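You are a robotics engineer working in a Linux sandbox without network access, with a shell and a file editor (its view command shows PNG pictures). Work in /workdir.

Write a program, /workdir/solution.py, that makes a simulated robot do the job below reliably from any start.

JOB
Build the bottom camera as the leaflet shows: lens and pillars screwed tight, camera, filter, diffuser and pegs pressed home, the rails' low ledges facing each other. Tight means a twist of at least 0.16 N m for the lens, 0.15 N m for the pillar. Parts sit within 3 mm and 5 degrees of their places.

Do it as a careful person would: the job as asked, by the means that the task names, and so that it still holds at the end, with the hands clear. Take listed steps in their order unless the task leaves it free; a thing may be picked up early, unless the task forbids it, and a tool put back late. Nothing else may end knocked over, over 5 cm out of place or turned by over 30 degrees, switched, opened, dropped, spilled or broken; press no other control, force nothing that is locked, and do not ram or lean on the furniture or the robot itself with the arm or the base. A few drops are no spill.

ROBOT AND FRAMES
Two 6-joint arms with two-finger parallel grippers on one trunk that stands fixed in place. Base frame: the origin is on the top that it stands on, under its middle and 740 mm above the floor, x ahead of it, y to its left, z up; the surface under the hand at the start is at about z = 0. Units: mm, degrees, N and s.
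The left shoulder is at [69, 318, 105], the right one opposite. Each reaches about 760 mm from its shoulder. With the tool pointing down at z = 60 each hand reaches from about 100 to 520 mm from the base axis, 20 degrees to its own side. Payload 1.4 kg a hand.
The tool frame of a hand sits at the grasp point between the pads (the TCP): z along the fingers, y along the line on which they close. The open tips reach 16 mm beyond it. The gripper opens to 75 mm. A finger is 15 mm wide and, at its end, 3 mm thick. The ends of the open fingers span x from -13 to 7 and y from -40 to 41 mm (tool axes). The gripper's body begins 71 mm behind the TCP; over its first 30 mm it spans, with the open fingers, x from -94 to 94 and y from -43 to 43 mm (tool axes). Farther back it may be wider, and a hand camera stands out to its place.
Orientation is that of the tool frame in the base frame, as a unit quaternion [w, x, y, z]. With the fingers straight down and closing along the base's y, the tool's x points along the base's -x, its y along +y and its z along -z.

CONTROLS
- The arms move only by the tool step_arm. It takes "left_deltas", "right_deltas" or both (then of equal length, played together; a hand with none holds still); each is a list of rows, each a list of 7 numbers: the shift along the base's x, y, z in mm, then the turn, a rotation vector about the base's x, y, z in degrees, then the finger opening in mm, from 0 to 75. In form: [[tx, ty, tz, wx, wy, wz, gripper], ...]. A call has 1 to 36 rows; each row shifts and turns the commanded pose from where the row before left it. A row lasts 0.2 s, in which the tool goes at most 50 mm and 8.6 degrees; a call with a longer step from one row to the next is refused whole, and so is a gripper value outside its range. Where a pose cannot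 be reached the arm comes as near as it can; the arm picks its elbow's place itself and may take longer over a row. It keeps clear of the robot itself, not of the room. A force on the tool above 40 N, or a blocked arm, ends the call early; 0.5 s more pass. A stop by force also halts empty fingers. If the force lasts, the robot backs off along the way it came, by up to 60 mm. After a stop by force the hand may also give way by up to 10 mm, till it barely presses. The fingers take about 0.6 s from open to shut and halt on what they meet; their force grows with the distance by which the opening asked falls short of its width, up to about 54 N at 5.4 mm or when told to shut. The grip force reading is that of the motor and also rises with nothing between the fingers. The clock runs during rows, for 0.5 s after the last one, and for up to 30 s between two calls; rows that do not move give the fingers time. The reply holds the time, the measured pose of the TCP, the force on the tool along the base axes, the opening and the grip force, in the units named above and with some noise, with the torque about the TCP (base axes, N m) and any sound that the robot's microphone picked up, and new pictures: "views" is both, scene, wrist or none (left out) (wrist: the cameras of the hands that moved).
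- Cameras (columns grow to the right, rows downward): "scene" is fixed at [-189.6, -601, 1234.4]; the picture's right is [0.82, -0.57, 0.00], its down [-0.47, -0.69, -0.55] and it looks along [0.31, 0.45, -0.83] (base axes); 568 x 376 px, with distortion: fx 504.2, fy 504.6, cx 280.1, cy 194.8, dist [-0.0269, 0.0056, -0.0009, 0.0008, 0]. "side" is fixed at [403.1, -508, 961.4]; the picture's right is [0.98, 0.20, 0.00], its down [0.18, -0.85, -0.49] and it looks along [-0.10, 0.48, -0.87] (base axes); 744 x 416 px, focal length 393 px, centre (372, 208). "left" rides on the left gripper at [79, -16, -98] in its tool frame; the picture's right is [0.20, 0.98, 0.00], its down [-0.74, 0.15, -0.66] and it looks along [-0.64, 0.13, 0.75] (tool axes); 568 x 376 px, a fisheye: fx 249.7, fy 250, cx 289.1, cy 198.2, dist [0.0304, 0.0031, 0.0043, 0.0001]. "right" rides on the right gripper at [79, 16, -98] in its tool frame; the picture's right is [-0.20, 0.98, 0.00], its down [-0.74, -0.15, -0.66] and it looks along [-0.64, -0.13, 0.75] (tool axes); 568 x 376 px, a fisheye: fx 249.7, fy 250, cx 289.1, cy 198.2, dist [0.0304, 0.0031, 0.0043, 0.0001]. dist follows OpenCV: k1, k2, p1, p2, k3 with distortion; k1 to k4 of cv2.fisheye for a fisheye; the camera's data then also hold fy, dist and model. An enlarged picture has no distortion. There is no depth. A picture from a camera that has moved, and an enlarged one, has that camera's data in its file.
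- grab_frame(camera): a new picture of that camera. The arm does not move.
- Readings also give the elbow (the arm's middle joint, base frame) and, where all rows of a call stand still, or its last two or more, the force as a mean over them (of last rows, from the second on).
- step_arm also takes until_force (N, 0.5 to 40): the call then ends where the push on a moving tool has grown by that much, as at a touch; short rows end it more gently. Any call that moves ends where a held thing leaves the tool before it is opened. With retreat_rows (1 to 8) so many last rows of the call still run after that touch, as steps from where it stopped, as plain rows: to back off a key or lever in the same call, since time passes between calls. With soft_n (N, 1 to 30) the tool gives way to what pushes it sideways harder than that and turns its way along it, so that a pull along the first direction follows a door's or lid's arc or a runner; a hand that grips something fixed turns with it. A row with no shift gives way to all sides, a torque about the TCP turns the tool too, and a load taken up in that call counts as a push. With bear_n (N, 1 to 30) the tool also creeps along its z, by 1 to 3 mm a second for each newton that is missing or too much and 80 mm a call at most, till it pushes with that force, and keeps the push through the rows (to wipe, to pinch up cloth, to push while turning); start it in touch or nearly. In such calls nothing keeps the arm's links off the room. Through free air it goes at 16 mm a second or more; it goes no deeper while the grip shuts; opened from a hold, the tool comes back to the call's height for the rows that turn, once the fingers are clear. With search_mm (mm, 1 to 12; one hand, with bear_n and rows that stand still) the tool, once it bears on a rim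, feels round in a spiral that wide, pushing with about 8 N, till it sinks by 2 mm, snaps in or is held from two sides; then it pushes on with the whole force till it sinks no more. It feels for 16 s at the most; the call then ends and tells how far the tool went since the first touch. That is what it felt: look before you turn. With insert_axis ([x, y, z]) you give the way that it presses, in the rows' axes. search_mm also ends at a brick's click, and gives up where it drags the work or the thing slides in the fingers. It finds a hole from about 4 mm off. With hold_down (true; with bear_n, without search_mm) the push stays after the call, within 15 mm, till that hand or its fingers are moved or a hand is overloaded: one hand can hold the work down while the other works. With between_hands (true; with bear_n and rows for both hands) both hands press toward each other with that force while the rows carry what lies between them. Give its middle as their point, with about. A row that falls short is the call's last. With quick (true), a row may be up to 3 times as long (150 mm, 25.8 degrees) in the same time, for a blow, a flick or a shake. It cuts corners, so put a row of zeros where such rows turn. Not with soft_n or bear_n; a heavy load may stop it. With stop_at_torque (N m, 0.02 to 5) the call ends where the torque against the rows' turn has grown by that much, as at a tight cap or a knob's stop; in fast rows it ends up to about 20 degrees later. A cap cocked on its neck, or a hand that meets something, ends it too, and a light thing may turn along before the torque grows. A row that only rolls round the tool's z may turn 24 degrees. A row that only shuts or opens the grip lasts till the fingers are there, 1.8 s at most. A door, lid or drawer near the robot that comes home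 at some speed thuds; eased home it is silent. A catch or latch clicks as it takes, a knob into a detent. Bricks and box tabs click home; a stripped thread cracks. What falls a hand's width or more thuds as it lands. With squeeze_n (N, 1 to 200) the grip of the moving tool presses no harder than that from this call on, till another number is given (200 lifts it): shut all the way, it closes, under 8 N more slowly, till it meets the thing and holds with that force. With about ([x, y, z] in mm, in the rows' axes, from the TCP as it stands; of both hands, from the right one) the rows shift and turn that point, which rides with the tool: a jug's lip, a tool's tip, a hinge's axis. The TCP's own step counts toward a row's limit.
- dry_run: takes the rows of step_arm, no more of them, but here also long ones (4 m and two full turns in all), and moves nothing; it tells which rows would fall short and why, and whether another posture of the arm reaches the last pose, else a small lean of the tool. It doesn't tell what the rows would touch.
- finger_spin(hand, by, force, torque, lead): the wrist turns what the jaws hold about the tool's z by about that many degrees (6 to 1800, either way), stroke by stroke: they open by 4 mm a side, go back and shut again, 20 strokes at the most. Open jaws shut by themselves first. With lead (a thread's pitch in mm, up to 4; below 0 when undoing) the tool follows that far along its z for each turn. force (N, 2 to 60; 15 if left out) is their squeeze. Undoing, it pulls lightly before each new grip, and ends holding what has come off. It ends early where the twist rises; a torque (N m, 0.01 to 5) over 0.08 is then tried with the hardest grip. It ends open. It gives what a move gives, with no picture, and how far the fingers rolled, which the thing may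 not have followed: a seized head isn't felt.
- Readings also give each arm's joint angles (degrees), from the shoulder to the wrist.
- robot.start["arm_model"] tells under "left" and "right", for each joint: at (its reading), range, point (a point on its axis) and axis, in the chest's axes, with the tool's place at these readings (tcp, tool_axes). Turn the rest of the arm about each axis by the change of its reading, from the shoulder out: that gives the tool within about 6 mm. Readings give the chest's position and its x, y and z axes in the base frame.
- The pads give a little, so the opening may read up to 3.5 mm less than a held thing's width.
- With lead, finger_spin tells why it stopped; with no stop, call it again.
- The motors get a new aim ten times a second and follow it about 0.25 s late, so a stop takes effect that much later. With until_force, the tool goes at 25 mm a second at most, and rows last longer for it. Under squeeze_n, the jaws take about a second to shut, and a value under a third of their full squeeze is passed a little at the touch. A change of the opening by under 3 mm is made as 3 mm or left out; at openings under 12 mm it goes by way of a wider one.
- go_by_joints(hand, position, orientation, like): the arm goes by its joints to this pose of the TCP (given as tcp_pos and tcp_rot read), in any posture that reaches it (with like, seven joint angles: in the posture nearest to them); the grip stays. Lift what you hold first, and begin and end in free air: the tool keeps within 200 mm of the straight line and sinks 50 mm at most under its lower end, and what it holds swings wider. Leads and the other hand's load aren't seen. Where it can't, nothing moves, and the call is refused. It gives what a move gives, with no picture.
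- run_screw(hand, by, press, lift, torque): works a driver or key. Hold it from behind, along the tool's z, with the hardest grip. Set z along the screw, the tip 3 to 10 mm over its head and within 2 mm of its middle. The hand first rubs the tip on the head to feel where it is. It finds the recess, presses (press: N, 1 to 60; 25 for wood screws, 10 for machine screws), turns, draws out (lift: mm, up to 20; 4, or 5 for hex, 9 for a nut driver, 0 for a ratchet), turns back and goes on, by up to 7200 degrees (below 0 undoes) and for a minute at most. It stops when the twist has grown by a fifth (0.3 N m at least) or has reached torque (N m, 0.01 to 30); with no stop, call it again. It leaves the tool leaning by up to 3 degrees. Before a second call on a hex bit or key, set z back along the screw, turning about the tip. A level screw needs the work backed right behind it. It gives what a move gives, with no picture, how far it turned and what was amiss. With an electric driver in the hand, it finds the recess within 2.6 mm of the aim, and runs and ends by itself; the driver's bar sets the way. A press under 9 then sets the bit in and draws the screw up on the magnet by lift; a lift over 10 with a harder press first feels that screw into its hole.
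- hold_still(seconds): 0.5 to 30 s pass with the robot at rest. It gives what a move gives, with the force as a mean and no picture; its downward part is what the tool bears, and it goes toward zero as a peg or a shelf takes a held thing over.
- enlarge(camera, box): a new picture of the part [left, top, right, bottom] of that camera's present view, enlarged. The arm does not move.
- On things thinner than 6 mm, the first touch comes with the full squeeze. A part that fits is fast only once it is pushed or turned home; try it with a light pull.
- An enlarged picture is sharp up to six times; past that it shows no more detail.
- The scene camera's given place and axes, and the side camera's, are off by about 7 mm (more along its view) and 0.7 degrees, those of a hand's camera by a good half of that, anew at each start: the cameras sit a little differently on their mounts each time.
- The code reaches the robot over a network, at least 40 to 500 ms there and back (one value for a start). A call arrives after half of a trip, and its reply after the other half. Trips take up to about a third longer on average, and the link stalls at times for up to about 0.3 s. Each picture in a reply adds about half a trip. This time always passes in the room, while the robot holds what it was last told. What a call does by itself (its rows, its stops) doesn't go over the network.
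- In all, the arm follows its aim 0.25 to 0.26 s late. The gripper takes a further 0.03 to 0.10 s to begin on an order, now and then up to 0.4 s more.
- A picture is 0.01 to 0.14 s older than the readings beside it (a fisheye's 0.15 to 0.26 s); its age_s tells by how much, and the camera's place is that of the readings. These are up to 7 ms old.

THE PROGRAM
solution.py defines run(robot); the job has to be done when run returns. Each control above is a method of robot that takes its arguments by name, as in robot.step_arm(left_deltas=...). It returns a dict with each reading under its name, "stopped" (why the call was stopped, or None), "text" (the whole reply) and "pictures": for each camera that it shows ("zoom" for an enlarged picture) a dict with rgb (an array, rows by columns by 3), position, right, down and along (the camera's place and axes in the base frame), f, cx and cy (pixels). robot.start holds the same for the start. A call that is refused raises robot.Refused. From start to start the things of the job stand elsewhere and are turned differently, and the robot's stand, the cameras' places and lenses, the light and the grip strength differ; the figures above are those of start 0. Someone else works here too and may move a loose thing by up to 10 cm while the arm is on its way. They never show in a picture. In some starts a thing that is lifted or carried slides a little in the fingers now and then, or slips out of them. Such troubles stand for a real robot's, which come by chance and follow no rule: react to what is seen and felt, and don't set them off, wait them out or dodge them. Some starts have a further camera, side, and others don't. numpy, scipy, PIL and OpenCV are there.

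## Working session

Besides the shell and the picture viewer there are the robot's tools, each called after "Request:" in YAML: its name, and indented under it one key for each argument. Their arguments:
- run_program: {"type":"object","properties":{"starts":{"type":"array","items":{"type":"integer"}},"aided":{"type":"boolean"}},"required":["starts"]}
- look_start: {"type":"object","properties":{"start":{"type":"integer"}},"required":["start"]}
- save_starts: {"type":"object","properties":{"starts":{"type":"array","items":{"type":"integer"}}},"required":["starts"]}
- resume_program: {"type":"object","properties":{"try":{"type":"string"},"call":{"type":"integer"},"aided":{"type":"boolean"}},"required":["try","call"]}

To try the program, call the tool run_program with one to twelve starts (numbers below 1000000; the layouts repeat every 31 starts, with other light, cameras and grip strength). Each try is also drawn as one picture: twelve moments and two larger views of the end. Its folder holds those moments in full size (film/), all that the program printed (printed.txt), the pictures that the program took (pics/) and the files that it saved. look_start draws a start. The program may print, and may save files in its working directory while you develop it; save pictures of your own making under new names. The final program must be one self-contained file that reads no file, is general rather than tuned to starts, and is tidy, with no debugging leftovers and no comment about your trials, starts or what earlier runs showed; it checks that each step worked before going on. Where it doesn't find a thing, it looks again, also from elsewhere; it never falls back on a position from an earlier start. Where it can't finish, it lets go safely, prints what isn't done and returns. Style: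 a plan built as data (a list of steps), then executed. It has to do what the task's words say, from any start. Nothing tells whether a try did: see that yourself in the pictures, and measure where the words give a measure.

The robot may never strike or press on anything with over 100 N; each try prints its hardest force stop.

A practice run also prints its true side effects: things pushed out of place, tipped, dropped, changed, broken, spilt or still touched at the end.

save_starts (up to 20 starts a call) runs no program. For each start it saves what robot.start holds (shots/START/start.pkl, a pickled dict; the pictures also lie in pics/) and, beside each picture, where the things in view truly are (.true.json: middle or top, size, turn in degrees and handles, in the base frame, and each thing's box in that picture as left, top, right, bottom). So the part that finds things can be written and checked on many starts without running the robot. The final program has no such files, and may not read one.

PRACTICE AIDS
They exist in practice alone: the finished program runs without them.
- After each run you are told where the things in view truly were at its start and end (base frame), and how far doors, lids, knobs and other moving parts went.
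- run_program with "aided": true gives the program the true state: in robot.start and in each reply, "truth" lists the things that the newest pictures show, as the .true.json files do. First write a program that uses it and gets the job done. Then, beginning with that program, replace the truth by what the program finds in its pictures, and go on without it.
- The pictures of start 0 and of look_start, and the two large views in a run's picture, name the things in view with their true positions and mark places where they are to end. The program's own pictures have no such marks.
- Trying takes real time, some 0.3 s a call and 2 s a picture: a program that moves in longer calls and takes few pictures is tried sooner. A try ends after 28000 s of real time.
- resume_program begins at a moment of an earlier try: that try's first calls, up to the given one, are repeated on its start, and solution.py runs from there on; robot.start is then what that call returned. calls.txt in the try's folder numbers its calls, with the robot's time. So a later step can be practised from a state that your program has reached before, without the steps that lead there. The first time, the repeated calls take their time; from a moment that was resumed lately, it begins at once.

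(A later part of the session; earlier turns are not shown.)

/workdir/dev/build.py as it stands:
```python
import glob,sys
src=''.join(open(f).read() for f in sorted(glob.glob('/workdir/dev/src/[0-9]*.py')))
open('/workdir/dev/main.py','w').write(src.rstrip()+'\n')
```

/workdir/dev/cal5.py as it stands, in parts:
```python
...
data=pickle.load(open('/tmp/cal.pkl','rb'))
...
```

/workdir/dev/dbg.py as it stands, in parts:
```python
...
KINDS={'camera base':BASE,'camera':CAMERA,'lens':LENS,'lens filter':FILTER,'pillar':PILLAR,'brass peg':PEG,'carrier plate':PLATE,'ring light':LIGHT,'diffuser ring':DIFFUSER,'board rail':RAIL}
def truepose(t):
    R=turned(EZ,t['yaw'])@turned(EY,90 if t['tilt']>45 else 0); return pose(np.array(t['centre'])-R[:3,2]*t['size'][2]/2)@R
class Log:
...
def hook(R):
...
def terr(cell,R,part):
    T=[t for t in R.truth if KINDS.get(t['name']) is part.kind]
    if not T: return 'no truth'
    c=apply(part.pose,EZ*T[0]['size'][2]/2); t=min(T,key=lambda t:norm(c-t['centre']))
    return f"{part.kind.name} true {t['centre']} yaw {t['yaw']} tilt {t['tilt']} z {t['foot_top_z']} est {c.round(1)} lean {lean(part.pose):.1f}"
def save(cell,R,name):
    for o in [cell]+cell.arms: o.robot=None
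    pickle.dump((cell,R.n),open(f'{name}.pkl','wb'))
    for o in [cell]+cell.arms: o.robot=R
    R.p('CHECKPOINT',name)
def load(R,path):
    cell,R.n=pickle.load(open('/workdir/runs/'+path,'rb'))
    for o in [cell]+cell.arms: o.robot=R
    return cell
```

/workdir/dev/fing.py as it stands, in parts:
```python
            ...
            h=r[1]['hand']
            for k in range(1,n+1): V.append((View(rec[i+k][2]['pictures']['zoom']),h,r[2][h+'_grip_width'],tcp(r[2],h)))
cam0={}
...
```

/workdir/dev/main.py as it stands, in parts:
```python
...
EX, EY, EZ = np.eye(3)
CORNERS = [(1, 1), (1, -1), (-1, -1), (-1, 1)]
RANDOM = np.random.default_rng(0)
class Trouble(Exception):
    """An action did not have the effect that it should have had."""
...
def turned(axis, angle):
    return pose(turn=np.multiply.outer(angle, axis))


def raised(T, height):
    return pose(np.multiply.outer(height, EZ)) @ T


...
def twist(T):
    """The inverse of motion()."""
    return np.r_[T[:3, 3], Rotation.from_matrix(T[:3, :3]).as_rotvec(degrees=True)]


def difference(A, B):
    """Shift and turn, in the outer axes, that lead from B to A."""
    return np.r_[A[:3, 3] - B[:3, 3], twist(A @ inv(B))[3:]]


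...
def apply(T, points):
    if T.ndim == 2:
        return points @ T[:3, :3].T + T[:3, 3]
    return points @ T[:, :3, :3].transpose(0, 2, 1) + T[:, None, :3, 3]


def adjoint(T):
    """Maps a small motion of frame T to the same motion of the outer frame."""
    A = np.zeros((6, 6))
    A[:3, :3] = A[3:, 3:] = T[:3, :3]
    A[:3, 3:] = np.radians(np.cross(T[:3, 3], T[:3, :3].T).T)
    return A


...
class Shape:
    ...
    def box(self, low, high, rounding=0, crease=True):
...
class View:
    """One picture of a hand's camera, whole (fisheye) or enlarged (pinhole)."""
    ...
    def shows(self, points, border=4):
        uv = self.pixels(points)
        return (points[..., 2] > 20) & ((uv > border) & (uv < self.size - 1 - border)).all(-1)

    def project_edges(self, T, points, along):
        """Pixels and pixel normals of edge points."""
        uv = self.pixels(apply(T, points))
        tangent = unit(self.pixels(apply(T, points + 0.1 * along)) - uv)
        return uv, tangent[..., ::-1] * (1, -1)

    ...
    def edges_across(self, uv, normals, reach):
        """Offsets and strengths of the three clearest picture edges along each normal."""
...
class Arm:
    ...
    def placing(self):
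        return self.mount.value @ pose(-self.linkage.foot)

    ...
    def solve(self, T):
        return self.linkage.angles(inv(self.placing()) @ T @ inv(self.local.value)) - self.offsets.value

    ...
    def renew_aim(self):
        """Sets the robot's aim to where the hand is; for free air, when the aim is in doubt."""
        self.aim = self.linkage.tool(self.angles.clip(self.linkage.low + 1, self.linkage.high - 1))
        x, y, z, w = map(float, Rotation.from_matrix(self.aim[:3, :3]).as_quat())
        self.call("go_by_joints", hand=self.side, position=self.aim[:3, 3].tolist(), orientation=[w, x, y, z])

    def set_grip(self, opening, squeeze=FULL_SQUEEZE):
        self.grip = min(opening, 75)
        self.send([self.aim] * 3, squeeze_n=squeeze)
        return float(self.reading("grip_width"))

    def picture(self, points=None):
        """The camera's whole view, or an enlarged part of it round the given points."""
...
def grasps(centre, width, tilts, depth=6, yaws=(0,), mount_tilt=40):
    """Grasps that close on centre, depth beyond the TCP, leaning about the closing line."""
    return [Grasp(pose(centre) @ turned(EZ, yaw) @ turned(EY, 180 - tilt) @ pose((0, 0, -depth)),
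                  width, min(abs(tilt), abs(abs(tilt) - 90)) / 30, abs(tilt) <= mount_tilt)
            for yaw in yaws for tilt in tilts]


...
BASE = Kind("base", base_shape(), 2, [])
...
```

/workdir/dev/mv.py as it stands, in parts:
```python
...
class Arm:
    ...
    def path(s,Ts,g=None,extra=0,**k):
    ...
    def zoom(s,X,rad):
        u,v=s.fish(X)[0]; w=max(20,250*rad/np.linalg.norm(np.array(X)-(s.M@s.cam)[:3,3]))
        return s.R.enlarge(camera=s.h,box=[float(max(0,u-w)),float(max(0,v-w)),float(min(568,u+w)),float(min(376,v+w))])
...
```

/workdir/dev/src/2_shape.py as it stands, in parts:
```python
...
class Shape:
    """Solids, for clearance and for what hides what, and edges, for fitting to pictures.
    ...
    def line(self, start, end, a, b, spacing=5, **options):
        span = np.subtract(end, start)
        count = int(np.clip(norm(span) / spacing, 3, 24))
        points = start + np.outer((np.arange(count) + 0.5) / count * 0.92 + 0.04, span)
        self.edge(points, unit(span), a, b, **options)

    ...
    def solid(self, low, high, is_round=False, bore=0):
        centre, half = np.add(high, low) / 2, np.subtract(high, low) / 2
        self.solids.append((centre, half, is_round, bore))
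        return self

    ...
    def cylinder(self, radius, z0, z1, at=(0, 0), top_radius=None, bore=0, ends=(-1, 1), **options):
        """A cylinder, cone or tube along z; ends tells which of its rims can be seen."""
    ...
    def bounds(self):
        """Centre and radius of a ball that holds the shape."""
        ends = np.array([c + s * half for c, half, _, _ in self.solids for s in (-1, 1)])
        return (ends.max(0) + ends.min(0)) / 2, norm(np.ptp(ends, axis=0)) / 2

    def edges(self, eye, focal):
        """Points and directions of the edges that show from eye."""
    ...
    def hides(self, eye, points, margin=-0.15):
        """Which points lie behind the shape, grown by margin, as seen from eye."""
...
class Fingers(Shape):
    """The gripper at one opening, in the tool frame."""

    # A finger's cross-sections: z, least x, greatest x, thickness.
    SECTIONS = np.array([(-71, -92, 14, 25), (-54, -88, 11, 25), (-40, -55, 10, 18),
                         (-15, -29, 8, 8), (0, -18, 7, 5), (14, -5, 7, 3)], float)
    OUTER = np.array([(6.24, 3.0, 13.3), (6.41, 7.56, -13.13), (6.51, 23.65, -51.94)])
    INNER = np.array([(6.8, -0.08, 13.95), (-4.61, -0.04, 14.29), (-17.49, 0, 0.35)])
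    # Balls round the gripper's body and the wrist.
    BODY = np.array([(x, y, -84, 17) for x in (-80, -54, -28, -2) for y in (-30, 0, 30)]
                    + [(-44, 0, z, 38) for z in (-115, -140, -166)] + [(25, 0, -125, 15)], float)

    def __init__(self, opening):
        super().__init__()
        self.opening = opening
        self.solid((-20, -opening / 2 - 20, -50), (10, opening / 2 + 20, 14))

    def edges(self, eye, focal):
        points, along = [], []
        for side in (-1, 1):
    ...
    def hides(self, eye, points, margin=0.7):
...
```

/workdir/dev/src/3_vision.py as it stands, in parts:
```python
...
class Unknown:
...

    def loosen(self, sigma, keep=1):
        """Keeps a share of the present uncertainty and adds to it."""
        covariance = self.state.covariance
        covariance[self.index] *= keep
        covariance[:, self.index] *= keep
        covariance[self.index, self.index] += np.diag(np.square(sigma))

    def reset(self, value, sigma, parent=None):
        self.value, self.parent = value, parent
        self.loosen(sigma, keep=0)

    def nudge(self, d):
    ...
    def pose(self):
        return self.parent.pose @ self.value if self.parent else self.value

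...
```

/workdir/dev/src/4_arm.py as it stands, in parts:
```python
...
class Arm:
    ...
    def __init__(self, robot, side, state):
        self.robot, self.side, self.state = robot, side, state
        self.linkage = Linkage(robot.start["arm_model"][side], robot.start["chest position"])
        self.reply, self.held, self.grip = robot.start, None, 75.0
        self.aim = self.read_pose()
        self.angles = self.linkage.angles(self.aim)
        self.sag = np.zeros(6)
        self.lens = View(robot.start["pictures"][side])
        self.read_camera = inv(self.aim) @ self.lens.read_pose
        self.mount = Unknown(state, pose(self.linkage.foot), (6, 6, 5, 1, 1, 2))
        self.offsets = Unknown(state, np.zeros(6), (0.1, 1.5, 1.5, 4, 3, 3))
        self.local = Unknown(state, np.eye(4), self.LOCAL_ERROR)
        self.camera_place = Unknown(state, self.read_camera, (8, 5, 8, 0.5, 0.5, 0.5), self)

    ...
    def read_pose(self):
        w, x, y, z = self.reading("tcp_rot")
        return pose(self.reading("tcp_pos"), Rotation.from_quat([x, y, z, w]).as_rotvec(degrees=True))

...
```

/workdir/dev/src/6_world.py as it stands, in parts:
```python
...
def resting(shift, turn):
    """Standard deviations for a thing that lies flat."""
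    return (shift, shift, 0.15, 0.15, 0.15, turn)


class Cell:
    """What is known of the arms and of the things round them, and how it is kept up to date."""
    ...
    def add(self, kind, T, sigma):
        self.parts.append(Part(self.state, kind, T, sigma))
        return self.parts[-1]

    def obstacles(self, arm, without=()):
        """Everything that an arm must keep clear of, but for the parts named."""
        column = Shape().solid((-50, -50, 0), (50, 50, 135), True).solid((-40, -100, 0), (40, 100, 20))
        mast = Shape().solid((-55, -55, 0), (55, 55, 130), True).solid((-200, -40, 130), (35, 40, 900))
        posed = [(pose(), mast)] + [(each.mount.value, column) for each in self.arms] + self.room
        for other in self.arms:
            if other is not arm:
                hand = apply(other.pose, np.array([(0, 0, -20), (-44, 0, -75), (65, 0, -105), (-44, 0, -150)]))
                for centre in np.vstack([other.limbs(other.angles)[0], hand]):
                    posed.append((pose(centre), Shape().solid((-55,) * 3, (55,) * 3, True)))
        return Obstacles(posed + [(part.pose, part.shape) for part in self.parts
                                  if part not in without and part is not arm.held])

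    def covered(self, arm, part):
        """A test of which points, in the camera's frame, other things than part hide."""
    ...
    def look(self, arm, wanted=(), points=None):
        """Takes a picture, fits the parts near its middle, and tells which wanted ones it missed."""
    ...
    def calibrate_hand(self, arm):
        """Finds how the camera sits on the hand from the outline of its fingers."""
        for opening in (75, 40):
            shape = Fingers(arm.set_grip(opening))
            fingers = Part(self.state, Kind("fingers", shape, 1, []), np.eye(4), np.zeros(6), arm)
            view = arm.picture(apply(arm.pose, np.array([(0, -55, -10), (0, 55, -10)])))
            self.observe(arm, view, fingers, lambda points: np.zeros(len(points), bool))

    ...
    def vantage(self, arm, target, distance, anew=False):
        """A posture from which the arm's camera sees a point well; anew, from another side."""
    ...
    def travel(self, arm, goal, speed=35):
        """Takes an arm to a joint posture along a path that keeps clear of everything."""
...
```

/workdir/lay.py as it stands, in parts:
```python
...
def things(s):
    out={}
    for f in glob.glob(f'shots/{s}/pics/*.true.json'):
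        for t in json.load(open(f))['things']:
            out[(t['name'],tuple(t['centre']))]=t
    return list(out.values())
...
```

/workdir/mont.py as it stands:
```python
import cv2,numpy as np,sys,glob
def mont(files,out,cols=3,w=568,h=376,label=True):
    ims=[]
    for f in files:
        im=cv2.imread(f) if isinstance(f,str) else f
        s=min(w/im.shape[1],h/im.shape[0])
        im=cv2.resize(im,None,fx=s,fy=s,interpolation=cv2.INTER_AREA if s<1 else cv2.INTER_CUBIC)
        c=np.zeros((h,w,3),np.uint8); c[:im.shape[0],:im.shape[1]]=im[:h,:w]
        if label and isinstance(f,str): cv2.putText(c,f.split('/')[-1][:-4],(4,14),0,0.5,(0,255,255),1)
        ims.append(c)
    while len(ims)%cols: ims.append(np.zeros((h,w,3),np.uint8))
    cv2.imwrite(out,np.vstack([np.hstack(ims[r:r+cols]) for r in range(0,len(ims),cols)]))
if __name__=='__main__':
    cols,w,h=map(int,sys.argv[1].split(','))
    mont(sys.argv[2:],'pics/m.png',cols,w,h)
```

View /workdir/pics/m.png

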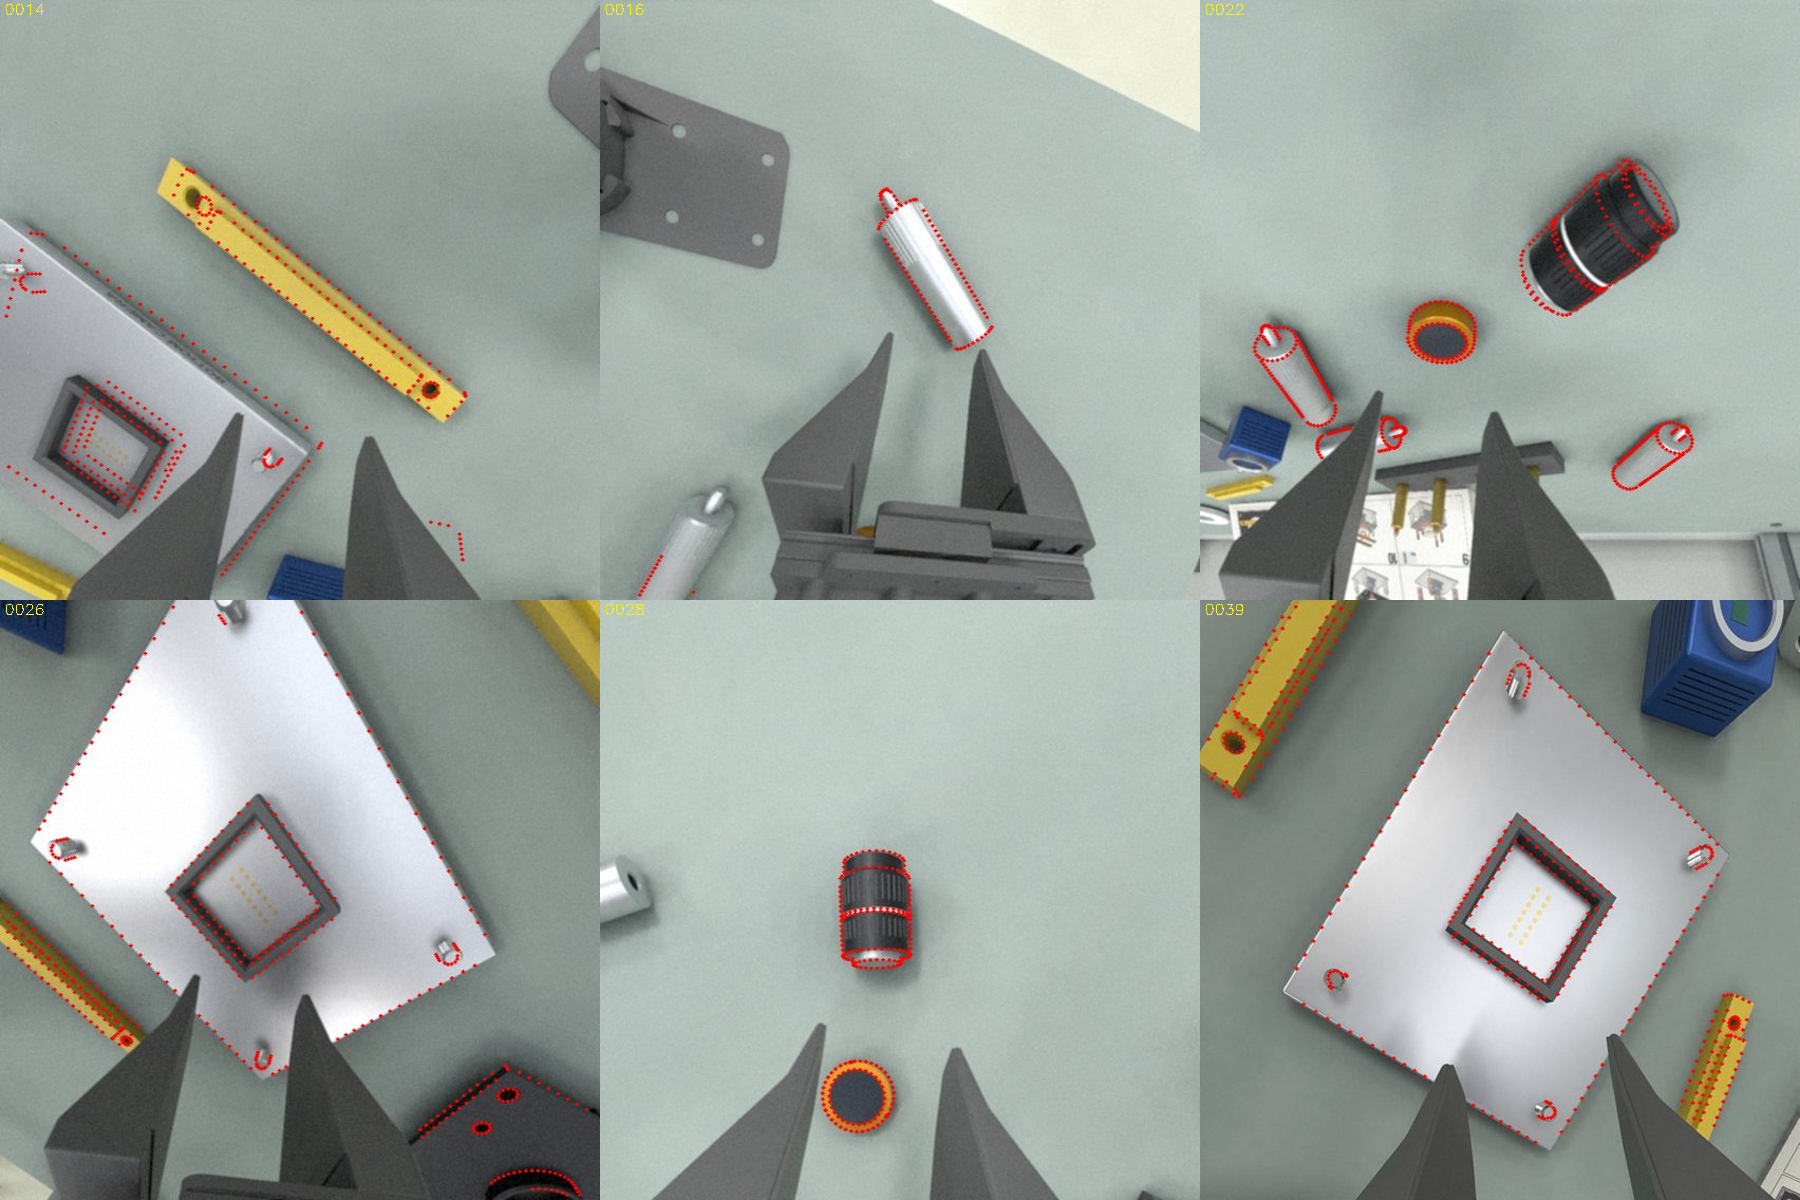

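```bash
cd /workdir; python - <<'E'
import re
p='dev/src/2_shape.py'; s=open(p).read()
s=s.replace("""    BODY = np.array([(x, y, -84, 17) for x in (-80, -54, -28, -2) for y in (-30, 0, 30)]
""","""    BODY = np.array([(x, y, -84, 17) for x in (-80, -54, -28, -2) for y in (-30, 0, 30)]
                    + [(-82, y, -60, 8) for y in (-40, 0, 40)]
""")
open(p,'w').write(s)
p='dev/src/3_vision.py'; s=open(p).read()
s=s.replace('''    def loosen(self, sigma, keep=1):
        """Keeps a share of the present uncertainty and adds to it."""
        covariance = self.state.covariance
        covariance[self.index] *= keep
        covariance[:, self.index] *= keep
        covariance[self.index, self.index] += np.diag(np.square(sigma))

    def reset(self, value, sigma, parent=None):
        self.value, self.parent = value, parent
        self.loosen(sigma, keep=0)
''','''    def loosen(self, sigma, keep=1, pivot=(0, 0, 0)):
        """Keeps a share of the present uncertainty and adds to it, with turns about pivot."""
        covariance, root = self.state.covariance, adjoint(pose(pivot)) * sigma
        covariance[self.index] *= keep
        covariance[:, self.index] *= keep
        covariance[self.index, self.index] += root @ root.T

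    def reset(self, value, sigma, parent=None, pivot=(0, 0, 0)):
        self.value, self.parent = value, parent
        self.loosen(sigma, 0, pivot)
''')
open(p,'w').write(s)
E
cat > dev/src/7_route.py <<'E'
# ---------------------------------------------------------------- routes

HOVER = 45      # how far behind its grasp an open hand waits
LIFT = 25       # how high a part is raised before it is carried off
PLAY = 14       # how much wider than a part the fingers open


def back(T, distance):
    return T @ pose(np.multiply.outer(distance, -EZ))


def hold_costs(cell, arm, part, T, obstacles):
    """How awkward it is to hold a part at T, for each grasp and turn; infinite if impossible."""
    kind = part.kind
    tools = T @ kind.turns @ np.array([grasp.tool for grasp in kind.grasps])[:, None]
    angles = arm.solve(np.array([tools, back(tools, 15), back(tools, HOVER), raised(tools, LIFT)]))
    slack = arm.linkage.slack(angles).min(0)
    costs = np.where(slack > 3, (15 - slack).clip(0) / 6 + (angles[0, ..., 4] / 45) ** 2, np.inf)
    costs += np.array([[grasp.cost] for grasp in kind.grasps])
    fit = np.isfinite(costs)
    if fit.any():
        gaps = arm.gaps(angles[:3, fit].reshape(-1, 6), obstacles, kind.grasps[0].width + PLAY)
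        near, far = np.reshape(gaps, (2, 3, -1)).min(1)
        room = np.minimum(near - 1, (far - 6) / 2)
        costs[fit] += np.where(room > 0, (6 - room).clip(0) / 2, np.inf)
    return costs


def stopovers(cell, part, obstacles, count):
    """Random poses in which a part can rest on the free table."""
    rests, balls = part.kind.rests, part.shape.balls()
    places = pose(RANDOM.uniform((120, -450, 0), (480, 450, 0), (2000, 3))) \
        @ turned(EZ, RANDOM.uniform(0, 360, 2000)) @ np.array(rests)[RANDOM.integers(len(rests), size=2000)]
    free = obstacles.gaps(apply(places, balls[:, :3]), balls[:, 3], table=False) > 22
    return list(places[free][:count])


def route(cell, part, goal):
    """The cheapest legs (arm, grasp number, pose) that bring a part to its goal."""
    obstacles = {arm: cell.obstacles(arm, [part], alone=True) for arm in cell.arms}
    holds = [(arm, number) for arm in cell.arms for number in range(len(part.kind.grasps))]

    def costs_at(T):
        return np.concatenate([hold_costs(cell, arm, part, T, obstacles[arm]).min(1) for arm in cell.arms])

    places, table = [], np.zeros((0, len(holds)))
    first = costs_at(part.pose)
    last = 2 * costs_at(goal) + [0 if part.kind.grasps[number].mounts else np.inf for _, number in holds]
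    for count, good_enough in ((0, 5), (40, 11), (80, 16), (160, np.inf)):
        more = stopovers(cell, part, obstacles[cell.arms[0]], count)
        places, table = places + more, np.vstack([table, *map(costs_at, more)])
        reached, legs = first.copy(), [[] for _ in holds]
        for _ in range(2 if places else 0):
            arrivals = reached + table
            departures = arrivals.min(1)[:, None] + table + 4
            before = list(legs)
            for hold in np.flatnonzero(departures.min(0) < reached):
                place = departures[:, hold].argmin()
                came_by = arrivals[place].argmin()
                reached[hold], legs[hold] = departures[place, hold], before[came_by] + [(*holds[came_by], places[place])]
        best = (reached + last).argmin()
        if (reached + last)[best] < good_enough:
            route.cost = (reached + last)[best]
            return legs[best] + [(*holds[best], goal)]
    raise Trouble(f"no way to bring the {part.kind.name} to its place")


E
python - <<'E'
p='/workdir/dev/src/6_world.py'; s=open(p).read()
s=s.replace("def obstacles(self, arm, without=()):","def obstacles(self, arm, without=(), alone=False):")
s=s.replace("            if other is not arm:\n                hand","            if other is not arm and not alone:\n                hand")
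open(p,'w').write(s)
E
python dev/build.py
cat > solution.py <<'E'
import sys; sys.path.insert(0,'/workdir/dev')
from dbg import *
def ring(c,r): return c+r*np.array([[1,0,0],[-1,0,0],[0,1,0],[0,-1,0],[0,0,1.]])
def run(robot):
    R=Log(robot); hook(R); cell=Cell(R)
    import lay; os.chdir('/workdir'); TT=lay.things(0); os.chdir(CWD)
    for t in TT: cell.add(KINDS[t['name']],truepose(t),resting(1,1))
    cell.room.append((pose((520,160,0),(0,0,-8)),Shape().solid((0,-230,0),(200,230,320))))
    cell.room.append((pose((457,425,0),(0,0,8)),Shape().solid((-22,-105,0),(22,105,14))))
    base=[p for p in cell.parts if p.kind is BASE][0]
    for a in cell.arms:
        a.renew_aim(); cell.calibrate_hand(a); a.set_grip(75)
    L,Rr=cell.arms
    park={L:np.array([60,110,-100,30,0,0.]),Rr:np.array([-60,110,-100,30,0,0.])}
    for a in cell.arms: cell.travel(a,park[a])
    for a in cell.arms:
        for k in range(5):
            q=cell.vantage(a,base.middle,260 if k<2 else 200,anew=True)
            if q is None: continue
            cell.travel(a,q); R.p('look',a.side,q); cell.look(a,[base])
            if k>1 and a is L:
                for s in CORNERS[k-2:k]: a.picture(ring(apply(base.pose,np.array([72*s[0],54*s[1],20.])),10))
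        near=sorted(cell.parts,key=lambda p:norm(p.middle-a.linkage.foot))[:9:2 if a is L else 3]
        for p in near:
            q=cell.vantage(a,p.middle,220)
            if q is None: continue
            cell.travel(a,q); R.p('look',a.side,p.kind.name,q); cell.look(a,[p],ring(p.middle,110))
        R.p(a.side,'mount',twist(a.placing()),'offs',a.offsets.value,'cam',difference(a.camera_place.value,a.read_camera),'local',twist(a.local.value))
        if a is L:
            q=np.array([-14,110,-105,72,0,0.]); cell.travel(a,q); a.picture()
            for u in (190,290,390):
              for v in (60,150): R.enlarge(camera='left',box=[u-60,v-55,u+60,v+55])
        cell.travel(a,park[a])
    for p in cell.parts: R.p(terr(cell,R,p))
    save(cell,R,'c1')
CWD=os.getcwd()
E
```

```text
(no output)
```

Request:
run_program:
  starts: [0]
  aided: true

```text
start 0: the program ran to its end; ended at 105 s after 64 calls; force stops 0; side effects: none; picture: runs/011_start0/film.png
truly, at the start (base frame, mm): camera base middle [321.0, 129.0, 13.0], turned -90.0 degrees; carrier plate middle [341.0, -121.0, 22.0], turned -67.0 degrees; ring light middle [210.0, -368.0, 14.0], turned 118.0 degrees; board rail middle [193.0, 178.0, 8.0], turned -90.0 degrees; board rail middle [459.0, 91.0, 8.0], turned -78.0 degrees; camera middle [274.0, 295.0, 23.0], turned 29.0 degrees; lens middle [226.0, 567.0, 17.0], turned 123.0 degrees; lens filter middle [264.0, 483.0, 6.0], turned 12.0 degrees; pillar middle [265.0, 375.0, 13.0], turned 160.0 degrees; pillar middle [360.0, 367.0, 13.0], turned 99.0 degrees; pillar middle [73.0, 484.0, 13.0], turned -133.0 degrees; pillar middle [442.0, 599.0, 13.0], turned 156.0 degrees; diffuser ring middle [559.0, -111.0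, 8.0], turned -87.0 degrees; brass peg middle [447.0, 499.0, 40.0], turned -82.0 degrees; brass peg middle [454.0, 450.0, 40.0], turned -82.0 degrees; brass peg middle [461.0, 400.0, 40.0], turned -82.0 degrees
truly, at the end (base frame, mm): camera base middle [321.0, 129.0, 13.0], turned -90.0 degrees; carrier plate middle [341.0, -121.0, 22.0], turned -67.0 degrees; ring light middle [210.0, -368.0, 14.0], turned 118.0 degrees; board rail middle [193.0, 178.0, 8.0], turned -90.0 degrees; board rail middle [459.0, 91.0, 8.0], turned -78.0 degrees; camera middle [327.0, 256.0, 23.0], turned 32.0 degrees; lens middle [226.0, 567.0, 17.0], turned 123.0 degrees; lens filter middle [264.0, 483.0, 6.0], turned 12.0 degrees; pillar middle [265.0, 375.0, 13.0], turned 160.0 degrees; pillar middle [360.0, 367.0, 13.0], turned 99.0 degrees; pillar middle [73.0, 484.0, 13.0], turned -133.0 degrees; pillar middle [442.0, 599.0, 13.0], turned 156.0 degrees; diffuser ring middle [559.0, -111.0, 8.0], turned -87.0 degrees; brass peg middle [447.0, 499.0, 40.0], turned -82.0 degrees; brass peg middle [454.0, 450.0, 40.0], turned -82.0 degrees; brass peg middle [461.0, 400.0, 40.0], turned -82.0 degrees
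```

```bash
cd /workdir; cut -c1-150 runs/011_start0/log.txt | grep -v "true" | grep -E "base|mount|look" | head -50; ls runs/011_start0/pics/*.png | tr '\n' ' ' | sed 's#runs/011_start0/pics/##g'
```

```text
[15 22] look left [-12.25  84.09 -87.86   8.49 -18.71 -32.21]
[16 22]      obs base OK  q0.75 n265 s4 [-7.84  6.   -5.33  1.58  4.86  1.26] 0.15s
[17 27] look left [  19.78   78.91 -104.76    0.6   -46.84  -93.32]
[18 27]      obs base OK  q0.56 n272 s8 [ 0.87 -5.81  1.78 -0.91  0.7   0.46] 0.24s
[19 30] look left [-13.47  72.6  -83.99  -1.11 -10.99 -94.89]
[20 30]      obs base OK  q0.79 n228 s2 [ 0.06  1.43  0.66  0.52 -0.15 -0.3 ] 0.49s
[23 34] look left [-37.12  89.79 -98.57  16.86  19.72 -72.78]
[24 34]      obs base OK  q0.66 n281 s7 [ 3.23  0.38  0.82 -0.24 -0.55 -0.18] 0.49s
[27 38] look left [ -4.13  78.92 -99.5   14.42 -23.8  -80.08]
[28 38]      obs base OK  q0.83 n225 s4 [ 2.07 -0.06  0.13  0.   -0.19  0.01] 0.42s
[31 42] look left rail [  -4.     93.01 -111.06   -0.21  -13.71  -72.7 ]
[33 44] look left camera [ 17.62  92.27 -99.07  -2.32  -4.93 -71.95]
[35 48] look left filter [ 34.8   82.48 -82.05  -6.17  12.07 -73.02]
[37 52] look left base [ -5.16  80.55 -84.74  -1.31 -22.14 -68.93]
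[38 52]      obs base OK  q0.91 n230 s4 [-0.76 -1.64 -0.47 -0.08  0.13 -0.39] 0.42s
[39 55] look left peg [ 17.96  74.21 -67.37   5.47   0.26 -65.01]
[40 55] left mount [-16.72   0.57  -3.41   0.14  -0.36   0.1 ] offs [ 0.    0.07  0.81  3.41 -0.87  1.92] cam [ 4.45  0.65 -7.02  0.28 -0.17  0.1 ] lo
[50 72] look right [ 47.85  80.92 -73.04  18.61  14.25  64.72]
[51 72]      obs base OK  q0.73 n282 s0 [-1.56 11.21  5.87  2.01  0.52  0.17] 0.12s
[52 75] look right [ 20.88  70.96 -90.87  34.7   58.42  86.09]
[53 75]      obs base OK  q0.59 n278 s1 [-2.71  0.81 -1.88 -0.21  0.32  0.09] 0.17s
[54 78] look right [ 54.42  70.98 -78.6   31.3    0.06 109.36]
[55 78]      obs base OK  q0.73 n243 s7 [ 1.7  -2.85  1.95 -0.35  0.02 -0.27] 0.45s
[56 83] look right [ 46.53  73.47 -77.8   34.76  23.44  -8.1 ]
[57 83]      obs base OK  q0.67 n279 s7 [ 1.17  2.12  2.55  0.31 -0.29  0.1 ] 0.40s
[58 87] look right [ 64.35  77.96 -92.18  50.56 -19.42  68.55]
[59 87]      obs base OK  q0.68 n272 s4 [-0.44  1.2   1.97  0.25  0.24 -0.02] 0.70s
[60 92] look right ring light [  17.76   90.02 -107.03   -2.59  -31.37   49.99]
[62 98] look right base [ 70.24  79.52 -83.81  35.08 -22.58  66.43]
[63 98]      obs base OK  q0.66 n278 s2 [-0.65  1.27 -0.98  0.2   0.27  0.21] 0.43s
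[63 98] right mount [ 4.6  -2.63 -6.66 -0.07 -1.45  0.36] offs [ 0.   -0.79  0.14 -1.14 -0.5   0.21] cam [-6.36 -1.69  5.39 -0.07  0.35  0.  ] local [
000_left.png 000_right.png 000_scene.png 000_side.png 003_zoom.png 005_zoom.png 010_zoom.png 012_zoom.png 019_zoom.png 022_zoom.png 024_zoom.png 025_zoom.png 026_zoom.png 029_zoom.png 030_zoom.png 031_zoom.png 033_zoom.png 034_zoom.png 036_zoom.png 038_zoom.png 040_zoom.png 043_zoom.png 045_zoom.png 048_zoom.png 051_left.png 052_zoom.png 053_zoom.png 054_zoom.png 055_zoom.png 056_zoom.png 057_zoom.png 062_zoom.png 064_zoom.png 067_zoom.png 069_zoom.png 072_zoom.png 075_zoom.png 078_zoom.png 
```

```bash
cd /workdir; P=runs/011_start0/pics; python mont.py 4,450,420 $P/025_zoom.png $P/026_zoom.png $P/030_zoom.png $P/031_zoom.png $P/052_zoom.png $P/053_zoom.png $P/054_zoom.png $P/055_zoom.png $P/056_zoom.png $P/057_zoom.png $P/051_left.png runs/011_start0/ov/0038.jpg; grep mount runs/011_start0/log.txt; sed -n 1,60p dev/cal6.py | cut -c1-220
```

```text
[40 55] left mount [-16.72   0.57  -3.41   0.14  -0.36   0.1 ] offs [ 0.    0.07  0.81  3.41 -0.87  1.92] cam [ 4.45  0.65 -7.02  0.28 -0.17  0.1 ] local [ 0.79  0.34 -0.46 -0.07  0.4  -0.04]
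[63 98] right mount [ 4.6  -2.63 -6.66 -0.07 -1.45  0.36] offs [ 0.   -0.79  0.14 -1.14 -0.5   0.21] cam [-6.36 -1.69  5.39 -0.07  0.35  0.  ] local [-0.3  -0.05 -0.4   0.11 -0.16  0.03]
import sys; sys.path.insert(0,'/workdir/dev'); sys.path.insert(0,'/workdir')
from shp import *
data=pickle.load(open('/tmp/cal5.pkl','rb'))
feat={'o':(lambda x:np.ones(6),4),'g':(lambda x:x['g'],.5),'b':(lambda x:np.tanh(x['g']/.05),.5),'d':(lambda x:x['dq'],.5),'D':(lambda x:np.sign(x['dq']),.5),'s':(lambda x:np.radians(x['q']-[0,20,90,0,90,0]),2),'c':(lamb
ROUND=('lens','lens filter','pillar','brass peg','ring light','diffuser ring')
def fit(K,D,use,geo=0,mount=0):
    cam0=inv(D[0]['M'])@D[0]['cam']; names=sorted({x['name'] for x in D}); n0=6+6*len(use)
    sig=np.r_[4,4,10,[.5]*3,np.repeat([feat[u][1] for u in use],6),np.tile([.35,.35,.1,.05,.05,.35],len(names)),np.tile([2,2,2,.5,.5,.5],7)*np.repeat(np.r_[max(geo,mount),[geo]*6]+1e-5,6)]
    ng=n0+6*len(names); p=np.zeros(len(sig))
    for x in D:
        e=inv(x['T'])[:3,3]; d=np.linalg.norm(e); e/=d; C=np.diag([.2,.2,.2,.4,.4,.4])**2; C[:3,:3]+=np.outer(e,e)*(d*.006)**2
        if x['name'] in ROUND: C[5,5]=1e6
        x['L']=np.linalg.cholesky(inv(inv(x['H']+np.eye(6)*1e-5)*4+C)).T
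    for it in range(10):
        A=np.diag(1/sig**2); b=-p/sig**2; es=[];cost=0
        for x in D:
            Fm=np.hstack([np.diag(feat[u][0](x)) for u in use]); q=x['q']+Fm@p[6:n0]; k=n0+6*names.index(x['name'])
            T=step(np.eye(4),p[ng:ng+6]) ; Fs=[T]; Jq=[]
            for j in range(6):
                R=rv(K.A[j]*(q[j]-K.at[j])); T=T@pose(K.P[j]); Jq.append(Ad(T)@np.r_[0,0,0,K.A[j]]); T=step(T@pose([0,0,0],R),p[ng+6+6*j:ng+12+6*j]); Fs.append(T); T=T@pose(-K.P[j])
            C=T@K.T0@step(cam0,p[:6]); c=pose(x['B'][:3,3]); B=step(c,p[k:k+6])@inv(c)@x['B']; E=inv(x['T'])@inv(C)@B
            if x['name'] in ROUND: E=E@pose([0,0,0],Rz(-np.degrees(np.arctan2(E[1,0]-E[0,1],E[0,0]+E[1,1]))))
            e=vec(E); Bi=Ad(inv(C@x['T']))
            J=np.zeros((6,len(p))); J[:,:6]=-Bi@Ad(C); J[:,6:n0]=-Bi@np.array(Jq).T@Fm; J[:,k:k+6]=Bi@Ad(c); J[:,ng:]=-Bi@np.hstack([Ad(F) for F in Fs])
            J=x['L']@J; r=x['L']@e
            w=1/(1+r@r/(12 if it>3 else 1000)); A+=w*J.T@J; b-=w*J.T@r; es.append(np.r_[(inv(C)@B)[:3,3]-x['T'][:3,3],x['T'][:3,:3]@e[3:]]); cost+=12*np.log1p(r@r/12)
        p+=np.linalg.solve(A,b)
    ev=cost+((p/sig)**2).sum()+np.linalg.slogdet(A*np.outer(sig,sig))[1]
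    return p,ev,np.array(es),n0,ng
if __name__=='__main__':
  for key,(K,D) in data.items():
    print(key,len(D))
    for use,geo,mount in(('o',0,0),('o',0,1),('o',1,0),('og',0,0),('od',0,0),('oD',0,0),('ob',0,0),('os',0,0),('ocn',0,0),('ogdb',0,0),('ogdb',1,0),('ogdbs',0,0)):
        p,ev,es,n0,ng=fit(K,D,use,geo,mount)
        print(' ',use.ljust(6),geo,mount,round(ev),'mad',np.median(np.abs(es),0)*1.48,*(['cam',p[:6],'o',p[6:12]] if use=='o' and not geo and not mount else [p[12:n0]] if len(use)==2 else [p[ng:ng+6]] if mount else []))
```

View /workdir/pics/m.png

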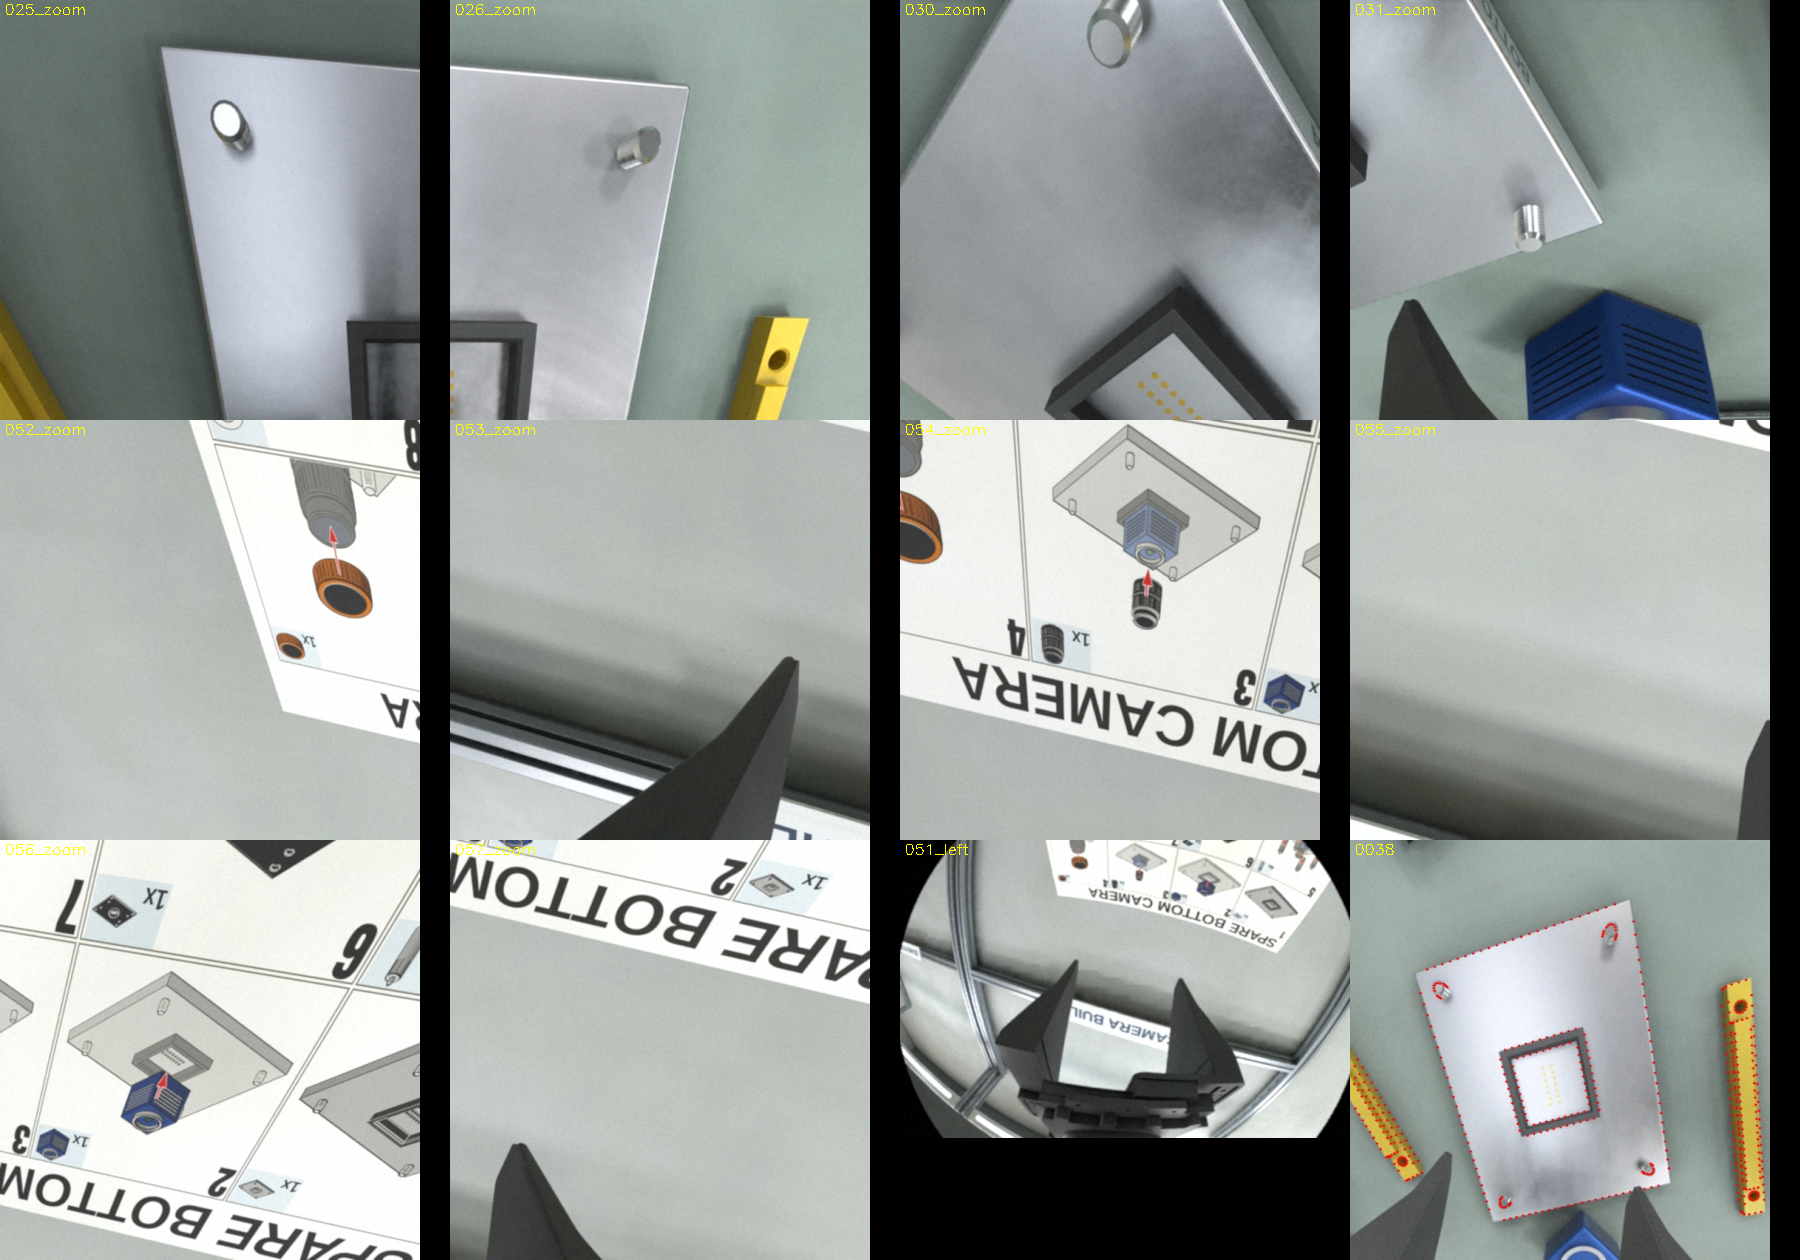

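```bash
cd /workdir; cat > dev/t1.py <<'E'
import sys; sys.path.insert(0,'/workdir/dev')
import cal6; from cal6 import *
np.set_printoptions(precision=2,suppress=True,linewidth=200)
for key,(K,D) in data.items():
    p,ev,es,n0,ng=fit(K,D,'o',0,1)
    cam0=inv(D[0]['M'])@D[0]['cam']
    print(key,len(D),round(ev),'cam(tool axes)',cam0[:3,:3]@p[:3],cam0[:3,:3]@p[3:6],'o',p[6:12],'mount',p[ng:ng+6],'mad',np.median(np.abs(es),0)*1.48)
print(D[0].keys())
E
python dev/t1.py; cat dev/cal5.py | cut -c1-200 | head -40
```

```text
('005_start0', 'left') 87 1141 cam(tool axes) [ 4.86  0.07 -8.58] [ 0.29 -0.5  -0.01] o [ 1.62 -0.23 -0.22 -4.05 -1.25 -2.13] mount [-7.08 -2.64 -1.67  0.03 -0.05  2.12] mad [0.8  0.95 2.07 0.5  0.4  0.33]
('005_start0', 'right') 65 939 cam(tool axes) [-7.31 -2.68  3.87] [-0.27  0.6   0.04] o [-0.3   1.    0.35  0.5   0.8  -0.14] mount [ 2.52 -1.28 -3.82  0.2  -1.3   0.74] mad [0.84 0.91 2.73 0.48 0.37 0.26]
('005_start7', 'left') 44 617 cam(tool axes) [-0.55  0.61 -1.34] [-0.48  0.07 -0.02] o [ 2.85 -0.   -0.1  -5.2  -0.22 -0.18] mount [-6.7   2.99 -0.08  0.4  -0.21  2.34] mad [0.88 0.67 1.4  0.47 0.53 0.35]
('005_start7', 'right') 45 693 cam(tool axes) [-2.19 -0.94  0.37] [-0.01 -0.61  0.09] o [ 1.83  0.62 -1.12 -0.94  2.23  4.22] mount [-3.23 -1.77 -1.6   0.05 -0.35 -1.14] mad [0.69 0.99 1.67 0.42 0.45 0.17]
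dict_keys(['T', 'H', 'q', 'M', 'dq', 'cam', 'B', 'f', 'name', 'g', 'L'])
import sys; sys.path.insert(0,'/workdir/dev'); sys.path.insert(0,'/workdir')
from shp import *
data=pickle.load(open('/tmp/cal.pkl','rb'))
obs,PAR=pickle.load(open('/tmp/obs6b.pkl','rb'))
for k,(K,D) in data.items():
    for x in D: x['name']='camera base'
for v,T,q,h,t,M in obs:
    sh=MAKE[t['name']](); T,q,info=refine(v,sh,T,[20,20,20,6,6,6],(6,4,3,3))
    K,D=data['005_start0',h]
    if q>.5: D.append(dict(T=T,H=info[4],q=K.ik(M),M=M,dq=np.zeros(6),cam=v.T,B=truepose(t),name=t['name']))
def grav(K,q):
    F=K.frames(q); cs=[(K.P[1]+K.P[2])/2,(K.P[2]+K.P[3])/2,K.P[3]+[0,0,-30],xf(K.T0,K.Wt),xf(K.T0,np.array([-44,0,-90.]))]; ms=[1.2,1.0,.45,.4,.75]
    t=np.zeros(6)
    for j in range(6):
        a=F[j][:3,:3]@K.A[j]; o=xf(F[j],K.P[j])
        for l,(c,m) in enumerate(zip(cs,ms),1):
            if l>=j: t[j]+=a@np.cross(xf(F[l],c)-o,[0,0,-9.81*m])/1000
    return t
out={}
for k,(K,D) in data.items():
    for x in D: x['g']=grav(K,x['q'])
pickle.dump(data,open('/tmp/cal5.pkl','wb'))
```

```bash
cd /workdir; sed -i 's/(6, 6, 5, 1, 1, 2))/(12, 9, 6, 1, 1, 1.5))/' dev/src/4_arm.py; python dev/build.py
cat > dev/geo.py <<'E'
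import sys; sys.path.insert(0,'/workdir/dev')
from dbg import *
import json,glob
def pic(f):
    j=json.load(open(f[:-4]+'.json')); j['rgb']=cv2.imread(f)[:,:,::-1].copy(); return j
def gather(run,ck,kind,minq=.5):
    cell,_=pickle.load(open(f'/workdir/runs/{run}/{ck}.pkl','rb')); out=[]
    for f in sorted(glob.glob(f'/workdir/runs/{run}/pics/*zoom.png')):
        v=View(pic(f))
        for a in cell.arms:
            M=v.read_pose@inv(a.read_camera); q=a.linkage.angles(M)
            if np.isnan(q).any() or a.linkage.slack(q)<0: continue
            a.angles=q; a.reply={a.side+'_grip_width':75}
            for p in cell.parts:
                T=inv(a.camera_place.pose)@p.pose
                if p.kind.name!=kind or not v.shows(apply(T,p.shape.bounds()[0]),-100) or norm(T[:3,3])>330: continue
                ft=v.fit(p.shape,T,np.diag([2,2,2,.7,.7,.7])**2,cell.covered(a,p))
                if ft and ft.quality>minq: out.append((v,ft.pose,inv(a.camera_place.value),f))
    return out
def score(shape,D):
    S=[]
    for v,T,F,f in D:
        hid=lambda X:Fingers(75).hides(inv(F)[:3,3],apply(inv(F),X))
        ft=v.fit(shape,T,np.diag([.3,.3,.3,.1,.1,.1])**2*1.0,hid) if 0 else fit2(v,shape,T,hid)
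        P,A=shape.edges(inv(ft)[:3,3],v.focal[0]); X=apply(ft,P); m=v.shows(X)&~hid(X); uv,n=v.project_edges(ft,P[m],A[m]); o,s=v.edges_across(uv,n,5)
        px=v.focal[0]/norm(ft[:3,3]); S.append((np.minimum(s/6,1)*np.exp(-(o/(0.5+.15*px))**2/2)).max(1))
    return np.concatenate(S).mean()
def fit2(v,shape,T,hid):
    se=View.search; View.search=lambda *a:([],1)
    f=v.fit(shape,T,np.diag([1,1,1,.5,.5,.5])**2,hid); View.search=se
    return f.pose if f else T
def scan(make,par,steps,D,rounds=2):
    for r in range(rounds):
        for k,st in steps.items():
            vs=par[k]+st*np.arange(-2,3)/(1+r); sc=[score(make(**{**par,k:x}),D) for x in vs]; par[k]=float(vs[np.argmax(sc)])
            if r==rounds-1: print(k,round(par[k],2),(np.array(sc)*1000).round())
    return par
if __name__=='__main__':
    def base(h=14,sr=4,st=26,ch=1.2,sx=72,sy=54,inner=22.65,outer=28.25,top=23.2,ro=1):
        shape = Shape()
        shape.box((-88, -70, 0), (88, 70, h), rounding=ro, crease=False)
        for a, b in CORNERS:
            shape.cylinder(sr, h, st-ch, (sx * a, sy * b), ends=())
            shape.cylinder(sr, st-ch, st, (sx * a, sy * b), top_radius=sr-ch*.7, ends=(1,))
        for side in turned(EZ, [0, 90, 180, 270]):
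            out, across = side[:3, 0], side[:3, 1]
            ends = apply(side, np.array([(inner, -outer, h), (outer, outer, top)]))
            shape.solid(ends.min(0), ends.max(0))
            for reach, normal in ((outer, out), (inner, -out)):
                for z, widths in ((h, (99, 99)), (top, (9, 5.6))):
                    middle = out * reach + z * EZ
                    shape.line(middle - across * reach, middle + across * reach, normal, EZ, widths=widths)
        return shape
    D=gather('011_start0','c1','base'); print(len(D))
    par=dict(h=14,sr=4,st=26,ch=1.2,sx=72,sy=54,inner=22.65,outer=28.25,top=23.2,ro=1)
    print(scan(base,par,dict(st=1,top=.6,inner=.2,outer=.2,h=1,sr=.3,ch=.3,sx=.4,sy=.4,ro=.3),D,3))
E
time python dev/geo.py
```

```text
17
st 25.5 [677. 682. 684. 678. 666.]
top 23.2 [678. 681. 684. 683. 682.]
inner 22.65 [675. 682. 684. 683. 681.]
outer 28.25 [681. 683. 684. 680. 672.]
h 14.0 [668. 682. 684. 678. 669.]
sr 4.0 [678. 683. 684. 676. 666.]
ch 0.3 [677. 681. 684. 683. 682.]
sx 72.4 [671. 678. 684. 684. 680.]
sy 54.4 [676. 681. 684. 680. 672.]
ro 1.3 [683. 683. 684. 683. 682.]
{'h': 14.0, 'sr': 4.0, 'st': 25.5, 'ch': 0.3, 'sx': 72.4, 'sy': 54.4, 'inner': 22.65, 'outer': 28.25, 'top': 23.2, 'ro': 1.3}
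real	1m2.340s
user	1m1.249s
sys	0m1.068s
```

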